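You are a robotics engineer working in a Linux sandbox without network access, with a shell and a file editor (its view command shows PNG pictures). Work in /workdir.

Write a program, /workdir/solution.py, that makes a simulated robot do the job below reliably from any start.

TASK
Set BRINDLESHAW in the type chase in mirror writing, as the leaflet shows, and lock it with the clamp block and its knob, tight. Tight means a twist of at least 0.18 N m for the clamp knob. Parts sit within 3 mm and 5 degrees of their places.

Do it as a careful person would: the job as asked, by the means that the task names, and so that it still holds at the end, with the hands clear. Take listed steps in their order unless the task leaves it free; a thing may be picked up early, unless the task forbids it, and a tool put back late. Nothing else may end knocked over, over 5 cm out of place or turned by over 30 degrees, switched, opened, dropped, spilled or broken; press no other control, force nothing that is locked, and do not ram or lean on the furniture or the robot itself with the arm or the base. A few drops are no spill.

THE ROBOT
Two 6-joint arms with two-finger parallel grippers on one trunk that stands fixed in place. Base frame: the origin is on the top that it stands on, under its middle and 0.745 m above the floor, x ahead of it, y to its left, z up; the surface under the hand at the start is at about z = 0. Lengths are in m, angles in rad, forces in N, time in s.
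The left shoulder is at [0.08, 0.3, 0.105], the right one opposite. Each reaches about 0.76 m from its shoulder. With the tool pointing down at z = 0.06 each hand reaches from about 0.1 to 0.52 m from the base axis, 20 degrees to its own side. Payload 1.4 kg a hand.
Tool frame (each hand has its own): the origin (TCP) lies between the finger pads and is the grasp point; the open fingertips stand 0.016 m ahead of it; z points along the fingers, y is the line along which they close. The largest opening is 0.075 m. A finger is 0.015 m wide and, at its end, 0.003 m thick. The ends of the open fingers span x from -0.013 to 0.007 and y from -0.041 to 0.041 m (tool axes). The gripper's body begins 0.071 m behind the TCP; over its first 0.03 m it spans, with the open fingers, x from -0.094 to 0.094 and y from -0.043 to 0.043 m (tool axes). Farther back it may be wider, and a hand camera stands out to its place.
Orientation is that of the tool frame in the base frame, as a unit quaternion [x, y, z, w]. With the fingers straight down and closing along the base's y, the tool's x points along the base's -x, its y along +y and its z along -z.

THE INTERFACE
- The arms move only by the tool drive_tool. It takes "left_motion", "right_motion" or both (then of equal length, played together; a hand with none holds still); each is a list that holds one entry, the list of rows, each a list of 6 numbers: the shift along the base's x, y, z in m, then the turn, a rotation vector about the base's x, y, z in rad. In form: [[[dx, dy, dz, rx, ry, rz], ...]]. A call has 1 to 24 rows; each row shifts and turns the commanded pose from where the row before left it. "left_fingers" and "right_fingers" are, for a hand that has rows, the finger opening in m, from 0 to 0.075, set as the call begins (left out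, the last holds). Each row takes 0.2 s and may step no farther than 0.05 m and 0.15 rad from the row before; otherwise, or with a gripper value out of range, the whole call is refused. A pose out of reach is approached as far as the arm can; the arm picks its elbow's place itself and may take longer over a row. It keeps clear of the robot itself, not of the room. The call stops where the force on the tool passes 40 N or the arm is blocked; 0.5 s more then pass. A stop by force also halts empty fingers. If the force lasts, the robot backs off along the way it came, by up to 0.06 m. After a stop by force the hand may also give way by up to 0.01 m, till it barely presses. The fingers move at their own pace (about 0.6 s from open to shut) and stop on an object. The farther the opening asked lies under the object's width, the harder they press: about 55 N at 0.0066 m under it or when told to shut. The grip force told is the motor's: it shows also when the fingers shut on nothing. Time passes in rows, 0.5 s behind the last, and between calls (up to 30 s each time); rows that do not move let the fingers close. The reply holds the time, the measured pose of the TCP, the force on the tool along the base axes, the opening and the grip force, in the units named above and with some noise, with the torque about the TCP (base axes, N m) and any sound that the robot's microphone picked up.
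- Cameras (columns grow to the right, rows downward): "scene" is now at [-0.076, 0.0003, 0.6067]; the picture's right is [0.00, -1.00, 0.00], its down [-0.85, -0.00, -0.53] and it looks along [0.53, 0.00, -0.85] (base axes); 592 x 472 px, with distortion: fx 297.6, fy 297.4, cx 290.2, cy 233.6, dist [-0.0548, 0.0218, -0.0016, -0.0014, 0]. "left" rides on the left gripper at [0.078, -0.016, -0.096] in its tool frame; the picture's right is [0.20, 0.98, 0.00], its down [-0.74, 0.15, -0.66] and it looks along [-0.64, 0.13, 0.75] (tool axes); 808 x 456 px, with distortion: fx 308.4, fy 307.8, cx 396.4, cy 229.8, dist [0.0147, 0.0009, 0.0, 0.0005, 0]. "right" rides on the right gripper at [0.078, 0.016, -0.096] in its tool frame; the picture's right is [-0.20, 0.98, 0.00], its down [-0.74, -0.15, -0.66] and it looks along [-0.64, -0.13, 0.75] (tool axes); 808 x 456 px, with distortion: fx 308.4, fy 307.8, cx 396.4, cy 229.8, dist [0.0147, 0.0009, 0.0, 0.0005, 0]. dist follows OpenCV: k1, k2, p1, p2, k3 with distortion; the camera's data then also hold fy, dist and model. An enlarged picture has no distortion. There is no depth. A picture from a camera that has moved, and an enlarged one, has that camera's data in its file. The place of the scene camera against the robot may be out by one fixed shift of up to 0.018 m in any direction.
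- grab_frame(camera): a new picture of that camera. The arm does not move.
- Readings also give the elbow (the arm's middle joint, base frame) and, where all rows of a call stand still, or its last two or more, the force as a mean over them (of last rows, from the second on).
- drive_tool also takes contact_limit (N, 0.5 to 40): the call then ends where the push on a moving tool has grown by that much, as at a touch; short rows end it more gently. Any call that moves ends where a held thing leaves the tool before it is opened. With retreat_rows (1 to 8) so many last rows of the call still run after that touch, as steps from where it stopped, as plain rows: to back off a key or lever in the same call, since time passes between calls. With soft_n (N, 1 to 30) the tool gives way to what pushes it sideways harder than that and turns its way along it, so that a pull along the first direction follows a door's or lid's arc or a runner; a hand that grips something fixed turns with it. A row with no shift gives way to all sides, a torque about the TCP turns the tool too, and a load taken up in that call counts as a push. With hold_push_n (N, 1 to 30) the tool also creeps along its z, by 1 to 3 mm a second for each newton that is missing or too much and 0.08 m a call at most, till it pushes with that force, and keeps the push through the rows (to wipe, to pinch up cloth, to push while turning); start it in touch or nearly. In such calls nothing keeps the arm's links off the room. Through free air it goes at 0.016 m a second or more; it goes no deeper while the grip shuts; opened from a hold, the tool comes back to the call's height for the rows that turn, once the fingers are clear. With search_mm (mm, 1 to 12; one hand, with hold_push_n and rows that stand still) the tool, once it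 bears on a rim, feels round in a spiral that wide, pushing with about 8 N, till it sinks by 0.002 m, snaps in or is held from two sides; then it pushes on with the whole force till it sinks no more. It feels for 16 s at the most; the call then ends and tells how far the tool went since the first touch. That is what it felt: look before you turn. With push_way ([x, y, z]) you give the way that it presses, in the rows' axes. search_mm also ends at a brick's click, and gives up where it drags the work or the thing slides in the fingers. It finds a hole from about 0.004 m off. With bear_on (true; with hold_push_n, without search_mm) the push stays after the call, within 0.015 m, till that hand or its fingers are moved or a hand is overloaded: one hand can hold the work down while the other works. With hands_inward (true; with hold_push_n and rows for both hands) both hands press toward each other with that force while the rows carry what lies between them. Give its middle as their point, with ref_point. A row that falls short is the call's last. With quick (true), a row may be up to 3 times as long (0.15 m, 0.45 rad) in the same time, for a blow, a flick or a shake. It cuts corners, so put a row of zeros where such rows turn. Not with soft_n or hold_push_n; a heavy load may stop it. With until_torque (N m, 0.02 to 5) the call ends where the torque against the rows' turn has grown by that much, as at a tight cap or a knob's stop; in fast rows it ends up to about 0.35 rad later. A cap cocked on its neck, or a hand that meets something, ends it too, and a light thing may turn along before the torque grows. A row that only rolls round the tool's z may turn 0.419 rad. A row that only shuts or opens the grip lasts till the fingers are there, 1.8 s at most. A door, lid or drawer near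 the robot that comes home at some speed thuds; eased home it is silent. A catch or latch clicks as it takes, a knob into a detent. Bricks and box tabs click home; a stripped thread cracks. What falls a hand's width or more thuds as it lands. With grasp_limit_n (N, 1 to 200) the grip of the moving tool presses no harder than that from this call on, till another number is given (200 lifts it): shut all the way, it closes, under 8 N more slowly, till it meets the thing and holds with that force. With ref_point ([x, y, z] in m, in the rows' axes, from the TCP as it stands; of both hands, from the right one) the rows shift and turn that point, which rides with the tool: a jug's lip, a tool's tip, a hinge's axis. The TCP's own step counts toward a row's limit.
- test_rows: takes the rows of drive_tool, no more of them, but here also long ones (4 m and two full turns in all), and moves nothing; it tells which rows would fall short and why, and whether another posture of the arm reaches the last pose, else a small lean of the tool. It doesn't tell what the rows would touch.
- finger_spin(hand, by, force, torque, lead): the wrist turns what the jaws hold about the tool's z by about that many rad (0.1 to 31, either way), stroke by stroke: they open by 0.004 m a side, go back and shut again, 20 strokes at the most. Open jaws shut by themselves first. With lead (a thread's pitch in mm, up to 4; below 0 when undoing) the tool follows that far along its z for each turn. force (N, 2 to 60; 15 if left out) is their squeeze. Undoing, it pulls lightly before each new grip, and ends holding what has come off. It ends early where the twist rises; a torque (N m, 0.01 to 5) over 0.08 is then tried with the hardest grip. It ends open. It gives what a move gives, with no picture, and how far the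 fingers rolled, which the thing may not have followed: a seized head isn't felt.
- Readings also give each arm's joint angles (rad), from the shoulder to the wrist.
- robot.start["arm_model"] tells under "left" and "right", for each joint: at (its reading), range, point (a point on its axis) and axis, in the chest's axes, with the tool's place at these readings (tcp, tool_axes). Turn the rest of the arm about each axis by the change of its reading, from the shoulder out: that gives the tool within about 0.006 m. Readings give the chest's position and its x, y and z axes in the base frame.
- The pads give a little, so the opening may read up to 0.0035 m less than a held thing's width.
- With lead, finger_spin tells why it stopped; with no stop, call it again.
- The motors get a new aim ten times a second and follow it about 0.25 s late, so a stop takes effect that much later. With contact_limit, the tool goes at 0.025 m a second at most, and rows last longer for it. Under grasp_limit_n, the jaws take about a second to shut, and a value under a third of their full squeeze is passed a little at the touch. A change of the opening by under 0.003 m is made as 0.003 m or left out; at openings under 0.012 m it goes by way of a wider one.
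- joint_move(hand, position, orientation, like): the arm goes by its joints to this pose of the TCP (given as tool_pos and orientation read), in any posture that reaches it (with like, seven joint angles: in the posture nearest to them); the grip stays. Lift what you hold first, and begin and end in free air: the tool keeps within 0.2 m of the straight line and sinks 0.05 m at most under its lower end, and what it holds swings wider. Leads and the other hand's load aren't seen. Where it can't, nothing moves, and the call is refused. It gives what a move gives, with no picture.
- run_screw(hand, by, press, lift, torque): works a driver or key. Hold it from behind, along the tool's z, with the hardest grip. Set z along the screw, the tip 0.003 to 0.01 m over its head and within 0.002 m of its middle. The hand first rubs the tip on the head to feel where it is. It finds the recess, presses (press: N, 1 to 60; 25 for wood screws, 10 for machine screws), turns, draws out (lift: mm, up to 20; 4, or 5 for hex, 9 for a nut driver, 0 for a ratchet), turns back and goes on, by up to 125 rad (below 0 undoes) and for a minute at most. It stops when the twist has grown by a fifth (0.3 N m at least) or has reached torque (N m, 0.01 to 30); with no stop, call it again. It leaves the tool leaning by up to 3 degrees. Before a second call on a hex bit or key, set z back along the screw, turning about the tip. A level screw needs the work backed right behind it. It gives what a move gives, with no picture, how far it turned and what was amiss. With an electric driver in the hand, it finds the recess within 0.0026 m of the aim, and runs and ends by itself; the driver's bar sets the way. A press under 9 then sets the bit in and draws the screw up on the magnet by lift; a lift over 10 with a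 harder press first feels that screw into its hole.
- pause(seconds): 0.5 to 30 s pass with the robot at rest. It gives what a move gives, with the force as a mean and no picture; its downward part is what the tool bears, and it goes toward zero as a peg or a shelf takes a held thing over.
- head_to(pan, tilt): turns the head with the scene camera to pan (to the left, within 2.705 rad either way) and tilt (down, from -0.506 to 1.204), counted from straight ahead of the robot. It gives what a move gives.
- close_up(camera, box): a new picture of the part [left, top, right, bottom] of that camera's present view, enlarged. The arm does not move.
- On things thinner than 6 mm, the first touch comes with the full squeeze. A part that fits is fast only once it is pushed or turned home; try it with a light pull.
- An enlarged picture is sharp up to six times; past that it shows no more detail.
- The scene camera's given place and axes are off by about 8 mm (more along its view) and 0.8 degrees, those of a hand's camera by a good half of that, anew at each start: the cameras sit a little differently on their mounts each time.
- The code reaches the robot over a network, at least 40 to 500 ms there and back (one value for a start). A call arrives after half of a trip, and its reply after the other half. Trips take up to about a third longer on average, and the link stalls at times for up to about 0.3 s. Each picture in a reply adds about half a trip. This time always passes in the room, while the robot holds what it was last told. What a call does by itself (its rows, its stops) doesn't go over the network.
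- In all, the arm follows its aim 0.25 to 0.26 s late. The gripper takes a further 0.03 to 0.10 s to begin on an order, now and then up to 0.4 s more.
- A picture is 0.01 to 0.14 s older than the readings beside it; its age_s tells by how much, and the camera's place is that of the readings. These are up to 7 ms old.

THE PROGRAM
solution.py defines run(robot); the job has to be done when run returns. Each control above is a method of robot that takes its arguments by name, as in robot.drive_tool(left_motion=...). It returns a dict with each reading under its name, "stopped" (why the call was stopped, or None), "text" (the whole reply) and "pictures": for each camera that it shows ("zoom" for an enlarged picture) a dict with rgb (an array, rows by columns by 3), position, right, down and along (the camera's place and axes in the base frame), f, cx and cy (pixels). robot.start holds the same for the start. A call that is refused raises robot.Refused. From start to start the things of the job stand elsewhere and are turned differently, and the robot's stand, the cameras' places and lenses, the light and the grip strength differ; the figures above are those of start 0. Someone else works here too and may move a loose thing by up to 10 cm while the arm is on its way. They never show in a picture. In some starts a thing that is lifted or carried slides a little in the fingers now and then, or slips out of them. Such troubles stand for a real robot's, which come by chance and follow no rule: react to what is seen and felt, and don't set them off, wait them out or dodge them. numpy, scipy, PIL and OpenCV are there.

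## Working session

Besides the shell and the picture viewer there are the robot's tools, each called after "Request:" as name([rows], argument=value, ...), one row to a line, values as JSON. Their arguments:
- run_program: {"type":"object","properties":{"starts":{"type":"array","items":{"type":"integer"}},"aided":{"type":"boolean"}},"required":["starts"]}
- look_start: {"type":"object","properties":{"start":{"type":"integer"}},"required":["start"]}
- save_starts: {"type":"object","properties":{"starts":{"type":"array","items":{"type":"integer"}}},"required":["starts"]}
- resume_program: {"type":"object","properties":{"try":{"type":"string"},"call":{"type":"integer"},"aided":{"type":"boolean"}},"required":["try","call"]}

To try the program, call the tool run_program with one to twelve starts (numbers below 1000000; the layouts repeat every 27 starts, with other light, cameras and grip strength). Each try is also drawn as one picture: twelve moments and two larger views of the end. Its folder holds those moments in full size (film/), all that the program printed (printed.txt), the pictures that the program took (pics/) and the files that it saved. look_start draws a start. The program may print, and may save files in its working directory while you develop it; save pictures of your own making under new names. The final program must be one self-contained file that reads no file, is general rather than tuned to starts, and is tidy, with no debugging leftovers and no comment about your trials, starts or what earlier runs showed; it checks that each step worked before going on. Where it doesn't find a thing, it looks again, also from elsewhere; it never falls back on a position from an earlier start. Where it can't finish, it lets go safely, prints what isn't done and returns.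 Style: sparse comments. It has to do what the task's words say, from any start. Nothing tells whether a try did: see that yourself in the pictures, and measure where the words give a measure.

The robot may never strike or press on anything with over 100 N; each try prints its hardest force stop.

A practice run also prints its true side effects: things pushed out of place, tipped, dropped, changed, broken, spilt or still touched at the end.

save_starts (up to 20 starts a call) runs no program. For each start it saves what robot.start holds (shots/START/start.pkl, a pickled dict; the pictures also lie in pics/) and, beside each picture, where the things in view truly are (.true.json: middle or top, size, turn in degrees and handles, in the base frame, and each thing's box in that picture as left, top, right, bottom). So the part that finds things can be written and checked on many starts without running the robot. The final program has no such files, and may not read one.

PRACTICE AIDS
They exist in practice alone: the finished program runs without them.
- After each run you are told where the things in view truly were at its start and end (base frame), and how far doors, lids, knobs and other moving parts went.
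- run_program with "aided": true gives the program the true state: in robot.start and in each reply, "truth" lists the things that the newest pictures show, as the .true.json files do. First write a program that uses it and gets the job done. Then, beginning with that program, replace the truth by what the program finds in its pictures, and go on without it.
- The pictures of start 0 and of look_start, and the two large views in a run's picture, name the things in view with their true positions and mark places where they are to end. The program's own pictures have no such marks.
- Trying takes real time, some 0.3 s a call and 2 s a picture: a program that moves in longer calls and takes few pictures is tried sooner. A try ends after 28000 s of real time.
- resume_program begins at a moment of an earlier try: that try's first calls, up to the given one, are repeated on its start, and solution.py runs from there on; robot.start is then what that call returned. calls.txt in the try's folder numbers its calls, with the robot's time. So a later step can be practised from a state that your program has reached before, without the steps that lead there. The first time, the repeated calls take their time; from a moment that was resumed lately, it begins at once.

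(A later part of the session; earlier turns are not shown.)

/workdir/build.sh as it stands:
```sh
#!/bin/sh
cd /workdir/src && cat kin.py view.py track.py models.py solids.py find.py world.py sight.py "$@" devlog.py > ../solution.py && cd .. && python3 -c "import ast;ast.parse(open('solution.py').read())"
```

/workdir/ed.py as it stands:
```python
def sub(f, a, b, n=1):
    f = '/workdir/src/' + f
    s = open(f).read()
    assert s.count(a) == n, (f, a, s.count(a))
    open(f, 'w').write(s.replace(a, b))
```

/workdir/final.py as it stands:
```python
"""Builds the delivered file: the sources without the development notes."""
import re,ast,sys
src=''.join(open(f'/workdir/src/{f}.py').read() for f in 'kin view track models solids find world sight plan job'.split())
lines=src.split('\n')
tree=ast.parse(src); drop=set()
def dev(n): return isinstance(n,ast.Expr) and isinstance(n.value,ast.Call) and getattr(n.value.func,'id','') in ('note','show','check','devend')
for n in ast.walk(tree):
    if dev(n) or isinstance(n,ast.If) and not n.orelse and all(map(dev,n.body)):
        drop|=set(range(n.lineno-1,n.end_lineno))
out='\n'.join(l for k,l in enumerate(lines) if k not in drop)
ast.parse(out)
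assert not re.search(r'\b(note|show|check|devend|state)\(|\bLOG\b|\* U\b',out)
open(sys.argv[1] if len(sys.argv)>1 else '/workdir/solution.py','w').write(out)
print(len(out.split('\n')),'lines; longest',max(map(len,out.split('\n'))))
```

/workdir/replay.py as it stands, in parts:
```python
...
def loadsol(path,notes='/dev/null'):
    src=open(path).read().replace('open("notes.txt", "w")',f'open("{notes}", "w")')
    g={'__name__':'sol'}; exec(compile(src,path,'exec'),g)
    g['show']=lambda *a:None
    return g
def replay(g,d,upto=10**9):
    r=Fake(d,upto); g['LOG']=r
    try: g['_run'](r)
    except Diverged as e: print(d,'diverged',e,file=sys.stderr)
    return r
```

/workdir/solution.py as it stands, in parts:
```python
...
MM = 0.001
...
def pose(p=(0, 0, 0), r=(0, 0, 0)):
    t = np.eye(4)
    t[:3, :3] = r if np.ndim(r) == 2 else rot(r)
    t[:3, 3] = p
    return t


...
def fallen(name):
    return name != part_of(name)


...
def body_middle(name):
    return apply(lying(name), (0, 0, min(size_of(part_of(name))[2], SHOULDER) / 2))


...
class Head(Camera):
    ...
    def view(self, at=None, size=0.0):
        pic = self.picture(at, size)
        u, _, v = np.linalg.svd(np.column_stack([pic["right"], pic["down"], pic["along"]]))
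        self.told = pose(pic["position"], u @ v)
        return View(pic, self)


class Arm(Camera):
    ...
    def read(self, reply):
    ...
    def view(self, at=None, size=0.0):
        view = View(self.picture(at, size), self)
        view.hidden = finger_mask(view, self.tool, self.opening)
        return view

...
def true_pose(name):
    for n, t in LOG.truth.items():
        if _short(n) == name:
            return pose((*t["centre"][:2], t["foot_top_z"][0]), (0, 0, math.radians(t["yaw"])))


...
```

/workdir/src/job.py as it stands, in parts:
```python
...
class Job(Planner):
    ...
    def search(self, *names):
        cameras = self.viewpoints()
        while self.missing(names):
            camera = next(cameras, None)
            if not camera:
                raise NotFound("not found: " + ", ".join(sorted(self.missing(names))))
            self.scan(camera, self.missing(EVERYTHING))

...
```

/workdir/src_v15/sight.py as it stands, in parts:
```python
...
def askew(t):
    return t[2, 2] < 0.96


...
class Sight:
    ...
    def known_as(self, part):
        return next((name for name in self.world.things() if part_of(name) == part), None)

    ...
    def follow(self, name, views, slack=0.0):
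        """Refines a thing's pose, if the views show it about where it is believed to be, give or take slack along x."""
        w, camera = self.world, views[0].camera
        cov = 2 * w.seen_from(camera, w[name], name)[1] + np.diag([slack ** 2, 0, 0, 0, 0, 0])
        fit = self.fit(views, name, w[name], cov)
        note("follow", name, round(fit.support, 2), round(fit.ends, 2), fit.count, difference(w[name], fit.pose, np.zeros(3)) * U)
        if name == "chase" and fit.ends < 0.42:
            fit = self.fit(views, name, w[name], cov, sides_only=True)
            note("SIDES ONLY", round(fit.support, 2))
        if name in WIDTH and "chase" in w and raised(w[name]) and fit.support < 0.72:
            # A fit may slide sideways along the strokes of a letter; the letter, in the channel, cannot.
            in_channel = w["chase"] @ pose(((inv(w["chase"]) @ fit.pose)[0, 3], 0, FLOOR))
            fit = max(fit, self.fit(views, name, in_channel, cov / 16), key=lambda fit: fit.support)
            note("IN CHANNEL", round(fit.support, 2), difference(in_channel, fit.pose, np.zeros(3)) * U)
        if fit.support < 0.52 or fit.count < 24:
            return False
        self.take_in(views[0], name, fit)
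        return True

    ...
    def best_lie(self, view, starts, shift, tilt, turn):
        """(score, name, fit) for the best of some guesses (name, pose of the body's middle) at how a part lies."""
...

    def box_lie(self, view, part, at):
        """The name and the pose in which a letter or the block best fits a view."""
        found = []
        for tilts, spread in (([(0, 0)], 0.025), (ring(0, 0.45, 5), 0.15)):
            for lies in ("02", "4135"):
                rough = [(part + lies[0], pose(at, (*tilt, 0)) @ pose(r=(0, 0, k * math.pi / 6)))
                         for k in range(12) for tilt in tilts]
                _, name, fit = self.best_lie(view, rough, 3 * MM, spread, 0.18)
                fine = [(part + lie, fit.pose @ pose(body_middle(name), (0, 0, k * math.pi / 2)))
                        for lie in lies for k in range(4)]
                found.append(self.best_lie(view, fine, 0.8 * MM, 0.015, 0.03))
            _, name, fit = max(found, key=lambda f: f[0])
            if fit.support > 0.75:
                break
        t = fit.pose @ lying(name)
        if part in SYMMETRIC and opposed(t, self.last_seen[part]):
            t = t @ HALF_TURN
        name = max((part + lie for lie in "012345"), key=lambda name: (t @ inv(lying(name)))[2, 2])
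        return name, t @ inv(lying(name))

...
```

View /workdir/m.png

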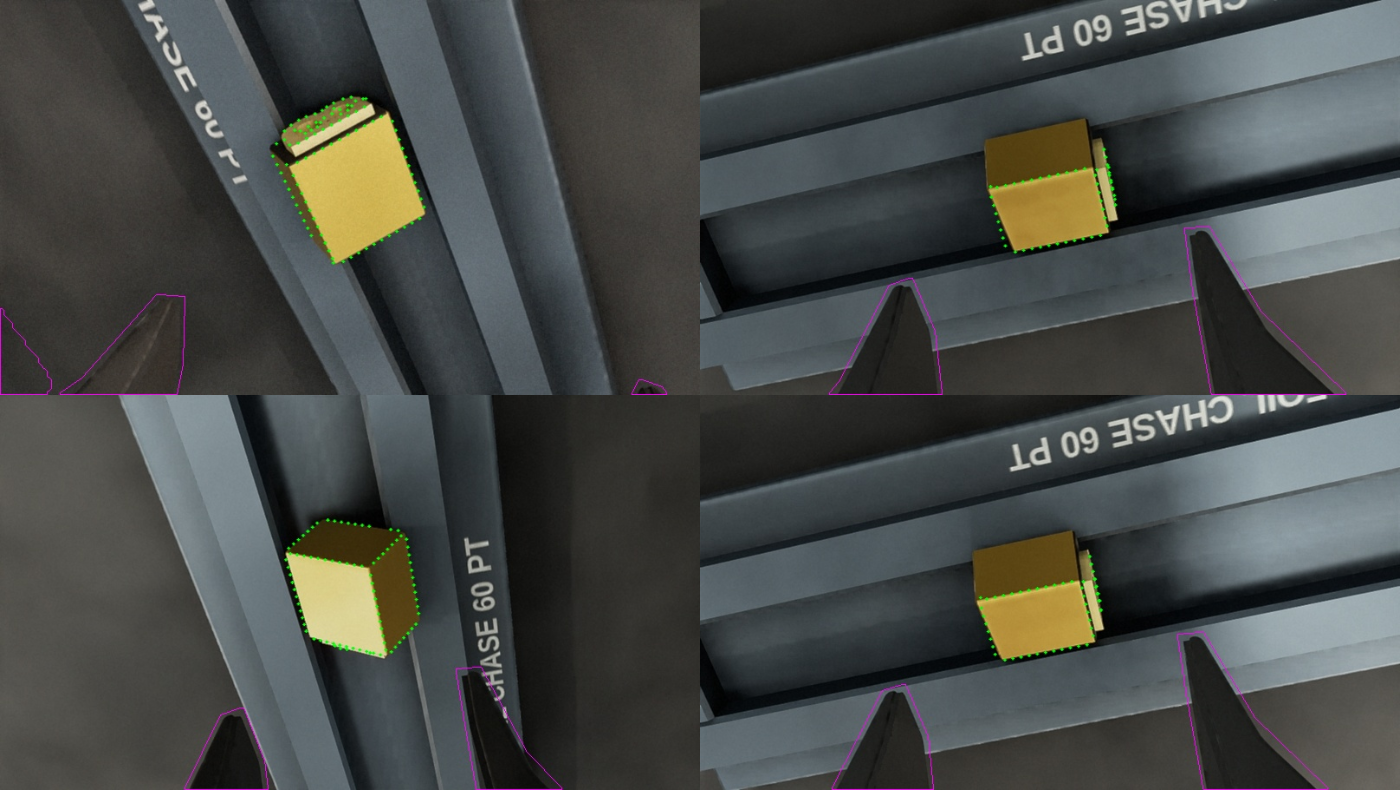

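```bash
cd /workdir; python3 - <<'E'
from ed import sub
sub('sight.py','''    def box_lie(self, view, part, at):
        """The name and the pose in which a letter or the block best fits a view."""
        found = []
''','''    def box_lie(self, view, part, at):
        """The name and the pose in which a letter or the block best fits a view."""
        found, known = [], self.known_as(part)
        if known and askew(self.world[known]):
            # One face of a leaning part may pass for the whole of a part that lies flat.
            name = known if fallen(known) else part + "5"
            found.append(self.best_lie(view, [(name, self.world[known] @ pose(body_middle(name)))], 3 * MM, 0.04, 0.04))
''')
E
./build.sh plan.py job.py; cp solution.py new_dev.py; grep -l "ASKEW [A-Zb]" runs/04[4-9]_*/notes.txt runs/05*/notes.txt; grep -c "another way up" runs/04[4-9]_*/notes.txt runs/05*/notes.txt | grep -v ":0"; nproc
cat > an130.py <<'E'
import sys,re,inspect,textwrap,time
from replay import *
d=sys.argv[1]; upto=int(sys.argv[2])
g=loadsol(d+'/solution.py')
src=open('new_dev.py').read()
body=re.search(r'    def box_lie\(.*?\n\n',src,re.S)[0]
exec(textwrap.dedent(body).replace('def box_lie','def new_box_lie'),g)
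old=g['Sight'].box_lie
def both(self,view,part,at):
    a=old(self,view,part,at); k=self.known_as(part)
    if k and g['askew'](self.world[k]):
        t0=time.time(); b=g['new_box_lie'](self,view,part,at)
        tr=[v for n,v in g['LOG'].truth.items() if g['_short'](n)==part]
        f=lambda x:(x[0],np.round(g['rotvec'](x[1])*57.3).tolist())
        print(d,g['LOG'].n,'believed',f((k,self.world[k])),'old',f(a),'new',f(b),round(time.time()-t0),'s',tr and (tr[0]['tilt'],tr[0]['foot_top_z']),flush=True)
    return a
g['Sight'].box_lie=both
replay(g,d,upto)
E
timeout 560 python3 an130.py runs/053_start2724 190
```

```text
runs/044_start225/notes.txt
runs/045_start250/notes.txt
runs/045_start252/notes.txt
runs/048_start267/notes.txt
runs/052_start1101/notes.txt
runs/053_start2724/notes.txt
runs/049_start267/notes.txt:1
runs/052_start1101/notes.txt:2
runs/053_start2724/notes.txt:15
2
runs/053_start2724 94 believed ('B3', [1.0, -32.0, 5.0]) old ('B3', [3.0, -32.0, 5.0]) new ('B3', [3.0, -32.0, 5.0]) 2 s (58, [0.012, 0.042])
runs/053_start2724 117 believed ('B2', [27.0, 29.0, 92.0]) old ('B1', [3.0, -4.0, 97.0]) new ('B2', [26.0, 31.0, 91.0]) 1 s (90, [0.012, 0.035])
runs/053_start2724 126 believed ('B0', [26.0, 27.0, 92.0]) old ('B1', [5.0, -2.0, 96.0]) new ('B0', [23.0, 28.0, 91.0]) 1 s (90, [0.012, 0.035])
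runs/053_start2724 134 believed ('B0', [25.0, 26.0, 93.0]) old ('B1', [7.0, -1.0, 97.0]) new ('B0', [24.0, 28.0, 91.0]) 1 s (90, [0.012, 0.035])
runs/053_start2724 143 believed ('B0', [26.0, 27.0, 92.0]) old ('B1', [5.0, -2.0, 97.0]) new ('B0', [23.0, 28.0, 91.0]) 1 s (90, [0.012, 0.035])
runs/053_start2724 155 believed ('B0', [22.0, 28.0, 93.0]) old ('B2', [27.0, 28.0, 92.0]) new ('B0', [27.0, 28.0, 92.0]) 2 s (90, [0.012, 0.035])
runs/053_start2724 163 believed ('B2', [27.0, 28.0, 92.0]) old ('B1', [6.0, -2.0, 97.0]) new ('B2', [24.0, 28.0, 92.0]) 1 s (90, [0.012, 0.035])
runs/053_start2724 177 believed ('B2', [26.0, 27.0, 92.0]) old ('B3', [-1.0, 2.0, 95.0]) new ('B2', [25.0, 28.0, 92.0]) 1 s (90, [0.012, 0.035])
runs/053_start2724 188 believed ('B2', [26.0, 27.0, 92.0]) old ('B2', [27.0, 27.0, 92.0]) new ('B2', [27.0, 26.0, 92.0]) 1 s (90, [0.012, 0.035])runs/053_start2724 diverged end
```

```bash
cd /workdir; awk '($1>=345 && $1<=400) || ($1>=420 && $1<=460)' runs/053_start2724/notes.txt | grep -v "verify\|settle" | cut -c1-200; echo; awk '($1>=60 && $1<=90)' runs/053_start2717/notes.txt | grep -v "verify\|settle" | cut -c1-200;  echo; awk '($1>=100 && $1<=122)' runs/053_start2706/notes.txt | grep -v "verify\|settle" | cut -c1-200
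```

```text
345 held B 1 0.71 52 [-0.4  0.1 -0.2  0.1  0.6 -0.1]
345 follow chase 0.8 0.7 291 [ 0.3  0.1  0.3 -0.3  0.1 -0.1]
345    truth chase [ 1.6 -1.3  0.2  0.7] 
345 IN CHASE [-0.9  0.1  1.5] [ 0.6  0.3 -0.5]
345 slide 0.9 1.8 [0.1 1.5] [ 0.6  0.3 -0.5]
351 follow chase 0.79 0.68 744 [-0.3  0.5  0.0 -0.2  0.0 -0.2]
351    truth chase [ 1.6 -1.3  0.2  0.7] 
351 follow B 0.91 0.9 74 [ 1.3  0.1  0.0  0.1  0.2 -0.4]
351    truth B [ 2.2 -0.7  0.4  0.4] 
351 misjudged 0.8
351 SET B [ 0.4  0.1 -0.3  0.5  0.1 -0.3]
351 direct R left 0.61 [0.0 2.8 0.0]
351 route right 0 31 [np.float64(0.096), np.float64(0.077)]
353 route left 0 21 [np.float64(0.064), np.float64(0.061)]
355 MOVED 43 R
355    truth R [ 5.5  1.1 -0.2  0.0] 
358 follow R 0.85 0.83 100 [-0.3 -1.1 -0.2 -0.3 -0.2 -0.1]
358    truth R [ 5.2  0.8 -0.1 -0.1] 
361 follow R 0.85 0.83 100 [-0.2 -0.2 -0.2 -0.1 -0.1 -0.1]
361    truth R [ 5.1  0.8 -0.1 -0.2] 
362 at grasp [-0.1  0.5  0.4 -0.1 -0.2 -0.2] [ 0.2  0.1  0.2 -1.3 -0.7  0.3]
363 gripped 0.02 57.1
365 held R 1 0.76 70 [-0.2  0.2 -0.6  0.3 -0.7  0.5]
365 grip low, front 12.1 0.3
365 route left 0 15 [np.float64(0.058), np.float64(0.096)]
368 follow chase 0.91 0.96 259 [ 8.1  0.1  0.6  0.7 -0.8 -0.3]
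368    truth chase [ 2.0 -1.3  0.2  0.7] 
369 held R 1 0.66 71 [-0.4  0.0  1.1  0.2 -1.9 -0.0]
369 grip low, front 11.2 -1.3
369 TROUBLE Trouble('R cannot be set from here')
370 grip low, front 11.2 -1.3
370 route left 0 9 [np.float64(0.095), np.float64(0.061)]
373 held R 1 0.77 70 [-0.8 -0.2  0.4 -0.5  0.7 -0.4]
379    truth R [ 4.6 -1.7  0.0  0.1] 
379 direct R right 0.0 [3.1 0.0 0.0]
379 route left 0 30 [np.float64(0.06), np.float64(0.065)]
381 route right 0 31 [np.float64(0.077), np.float64(0.073)]
384    truth R [ 3.5 -1.0  0.1  0.1] 
387 follow R 0.77 0.75 122 [-0.0 -0.7  0.6 -0.4  0.5 -0.1]
387    truth R [ 3.8 -1.0  0.2  0.0] 
390 follow R 0.77 0.74 122 [-0.3 -0.2  0.1 -0.3  0.3  0.1]
390    truth R [ 3.9 -0.9  0.2  0.1] 
393 follow R 0.77 0.74 122 [-0.2 -0.3  0.3 -0.2  0.2  0.0]
393    truth R [ 3.9 -0.9  0.3  0.1] 
394 at grasp [-0.5 -0.4 -1.5  0.0 -0.2  0.2] [ 0.1 -5.1 -2.3  2.1  0.3 -4.5]
395 gripped 0.02 57.5
397 held R 1 0.8 84 [-0.8  0.1 -0.4 -0.2  0.4  0.2]
397 grip low, front 13.7 1.3
397 route right 0 8 [np.float64(0.075), np.float64(0.094)]
400 follow chase 0.82 0.66 428 [-0.1 -0.0  0.3  0.1  0.1  0.2]
400    truth chase [ 2.0 -1.2  0.2  0.6] 
420 follow chase 0.78 0.68 739 [-0.4 -0.4  0.0 -0.0 -0.0 -0.0]
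420    truth chase [ 1.9 -1.2  0.2  0.6] 
420 follow R 0.84 0.79 79 [ 1.0 -0.7  0.3  0.1  0.2  0.1]
420    truth R [ 2.6 -0.7  0.5  0.8] 
420 misjudged 0.9
420 SET R [ 0.7  0.4 -0.3  0.5  0.1  0.2]
420 direct I left 0.61 [0.0 2.8 0.0]
420 route right 0 32 [np.float64(0.101), np.float64(0.077)]
422 route left 0 24 [np.float64(0.064), np.float64(0.145)]
425    truth I [ 0.5  0.5 -0.1  0.8] 
427 follow I 0.84 0.84 88 [ 1.1 -0.8  0.0 -0.8 -0.4 -0.6]
427    truth I [ 0.5  0.7 -0.0  0.5] 
428 at grasp [ 0.4  0.7  0.8 -0.1 -0.0  0.3] [ 0.8 -1.8  1.2 -2.1 -0.6  1.2]
429 gripped 0.02 57.1
431 held I 1 0.62 58 [ 1.2  0.1  1.4  0.1 -4.5 -0.2]
431 held I 3 0.63 58 [ 1.6  0.2  1.6  0.3 -5.8  0.1]
431 held I 6 0.62 58 [ 1.1  0.1  1.6  0.1 -4.9 -0.2]
431 grip low, front 9.8 -0.3
431 route left 0 19 [np.float64(0.145), np.float64(0.093)]
434 follow chase 0.9 0.96 273 [ 4.8  1.1  0.9  0.4 -0.5  0.1]
434    truth chase [ 2.8 -0.6  0.2  0.5] 
435 held I 1 0.58 58 [-1.3 -0.1  0.5 -0.2  1.1  0.3]
435 held I 3 0.59 57 [-1.6 -0.2  0.9 -0.3  0.9  0.2]
435 held I 6 0.59 56 [-3.7 -0.2  3.0  0.0 -0.7  0.4]
435 grip low, front 9.0 -1.7
435 TROUBLE Trouble('I cannot be set from here')
436 grip low, front 9.0 -1.7
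436 route left 0 12 [np.float64(0.088), np.float64(0.136)]
439 held I 1 0.83 51 [ 0.7  0.1 -1.3  0.0  2.1 -0.3]
445    truth I [3.7 3.7 0.0 0.1] 
445 direct I right 0.01 [3.1 0.0 0.0]
445 route left 0 26 [np.float64(0.134), np.float64(0.064)]
447 route right 0 27 [np.float64(0.076), np.float64(0.14)]
450    truth I [ 2.2  1.7 -0.0  0.2] 
452 follow I 0.74 0.76 96 [-0.4 -0.7 -0.1  0.2  0.1 -0.1]
452    truth I [ 2.2  1.4 -0.0  0.1] 
454 follow I 0.74 0.77 96 [ 0.0 -0.3 -0.0  0.0 -0.1 -0.0]
454    truth I [ 2.2  1.3 -0.0  0.1] 
455 at grasp [-0.6  0.1  1.0  0.1 -0.1  0.1] [ 1.1 -0.8 -1.2 -0.6  0.3 -6.2]
456 gripped 0.0197 57.8
458 held I 1 0.87 59 [-0.5  0.3 -0.0  0.1  0.6  0.1]
458 grip low, front 10.3 1.0
458 route right 0 5 [np.float64(0.141), np.float64(0.092)]

60 contrast 0.81
60    truth chase [-1.3 -2.1  0.3 -0.0] 
65 contrast 0.65
65    truth chase [-1.3 -2.0  0.2 -0.0] 
70 contrast 0.64
70    truth chase [-1.3 -2.0  0.2 -0.0] 
71 direct B right 0.65 [0.0 2.8 0.0]
71 route right 0 27 [np.float64(0.075), np.float64(0.061)]
74    truth B [ 3.6  2.4  0.4 -0.6] 
76 follow B 0.06 0.07 101 [-0.6  2.9  0.2  0.5  0.1 -0.2]
76 TROUBLE Trouble('B is not under the hand')
79 direct B right 0.93 [0.0 2.8 0.0]
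79 route right 0 1 [np.float64(0.059), np.float64(0.059)]
81 MOVED 965 B
81    truth B [ 2.8  2.8  0.1 -0.5] 
81 TROUBLE Trouble('B lies elsewhere')
83 direct B right 1.2 [0.0 2.9 0.0]
83 route right 0 3 [np.float64(0.059), np.float64(0.086)]
85    truth B [ 3.2  2.8  0.0 -0.6] 
85    truth D [ 2.7  3.7  0.1 -0.8] 
85    truth L [ 3.6  3.8 -0.2 -1.1] 
85    truth N [ 2.9  3.0 -0.1 -0.6] 
88 follow B 0.84 0.82 110 [-0.9 -1.0  0.8  0.6  0.0  0.4]
88    truth B [ 3.2  2.3  0.0 -0.3] 
89 at grasp [ 1.2 -0.4 -0.9  0.2 -0.0 -0.2] [ 1.7 -0.3 -1.8  1.2  2.4  2.5]
90 gripped 0.0199 53.8

102 held B 1 0.8 87 [ 0.1  0.0  0.2 -0.0 -0.2 -0.1]
102 follow chase 0.68 0.63 282 [-0.7  0.1  0.6 -0.6 -0.1  0.1]
102    truth chase [ 3.9 -3.5  0.3 -0.3] 
102 IN CHASE [-4.7  0.4 14.8] [ 0.8 -0.3  1.3]
103 slide 6.7 1.0 [-0.4  2.6] [0.9 0.4 3.5]
104 slide 3.8 1.8 [-1.6  2.8] [3.1 1.0 3.8]
105 slide 3.6 2.6 [-1.3  2.7] [1.0 0.7 3.5]
106 slide 3.4 3.4 [-1.7  2.9] [2.5 2.0 4.0]
107 slide 3.0 4.2 [-1.6  2.9] [2.8 3.3 5.1]
108 slide 2.6 5.0 [-1.9  3.0] [3.2 1.6 3.3]
109 slide 0.7 5.8 [-1.6  3.1] [2.9 1.8 2.7]
112 held B 1 0.81 66 [ 0.4 -0.0  0.8  0.2 -0.2 -0.1]
112 follow chase 0.59 0.51 255 [ 2.1 -0.5  0.6 -0.5 -0.1 -0.1]
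112    truth chase [ 4.6 -3.4  0.4 -0.3] 
112 IN CHASE [-3.1 -0.6  3.2] [ 1.8 -0.2  0.5]
112 slide 3.1 5.8 [-0.6  3.2] [ 1.8 -0.2  0.5]
113 LOWER AGAIN 3.4
114 LOWERED [-1.3  3.2] [ 1.1 -1.0  3.3]
120 follow chase 0.73 0.59 550 [-2.1  1.0  1.6 -0.0  0.1 -0.2]
120    truth chase [ 4.4 -3.0  0.5 -0.4] 
120 follow B 0.91 0.91 76 [ 0.8  1.0  2.9 -0.2 -0.1 -0.1]
120    truth B [ 3.5 -2.8  0.9 -0.3] 
120 misjudged 0.7
120 SET B [0.1 0.0 0.2 0.3 0.1 0.0]
120 direct R left 0.9 [0.0 2.8 0.0]
120 route right 0 28 [np.float64(0.047), np.float64(0.076)]
122 route left 0 23 [np.float64(0.077), np.float64(0.179)]
```

```bash
cd /workdir; for a in "runs/052_start1101 440" "runs/048_start267 900" ; do timeout 280 python3 an130.py $a 2>&1 | tail -12 & done; wait
```

```text
runs/052_start1101 diverged end
```

```bash
cd /workdir; cmp solution.py new_dev.py && echo dev
```

```text
dev
```

```bash
cd /workdir; python3 final.py; python3 lint.py solution.py; cp solution.py final_v16.py; cp -r src src_v16; diff final_v15.py final_v16.py; ls runs | grep -c "start54[0-2]"
```

```text
2353 lines; longest 120
unused top ['run']
unused methods []
unused attrs set()
undefined c top
undefined w top
undefined pitch top
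undefined turn top
undefined y top
undefined a top
undefined b top
unused in card_edges {'eye'}
1394c1394,1398
<         found = []
---
>         found, known = [], self.known_as(part)
>         if known and askew(self.world[known]):
>             # One face of a leaning part may pass for the whole of a part that lies flat.
>             name = known if fallen(known) else part + "5"
>             found.append(self.best_lie(view, [(name, self.world[known] @ pose(body_middle(name)))], 3 * MM, 0.04, 0.04))
2115a2120,2122
>         high = self.felt_in_chase(arm)[2] - FLOOR
>         if high > 3 * MM:
>             arm.line(lift(MM - high) @ arm.tool, 0.003)
0
```

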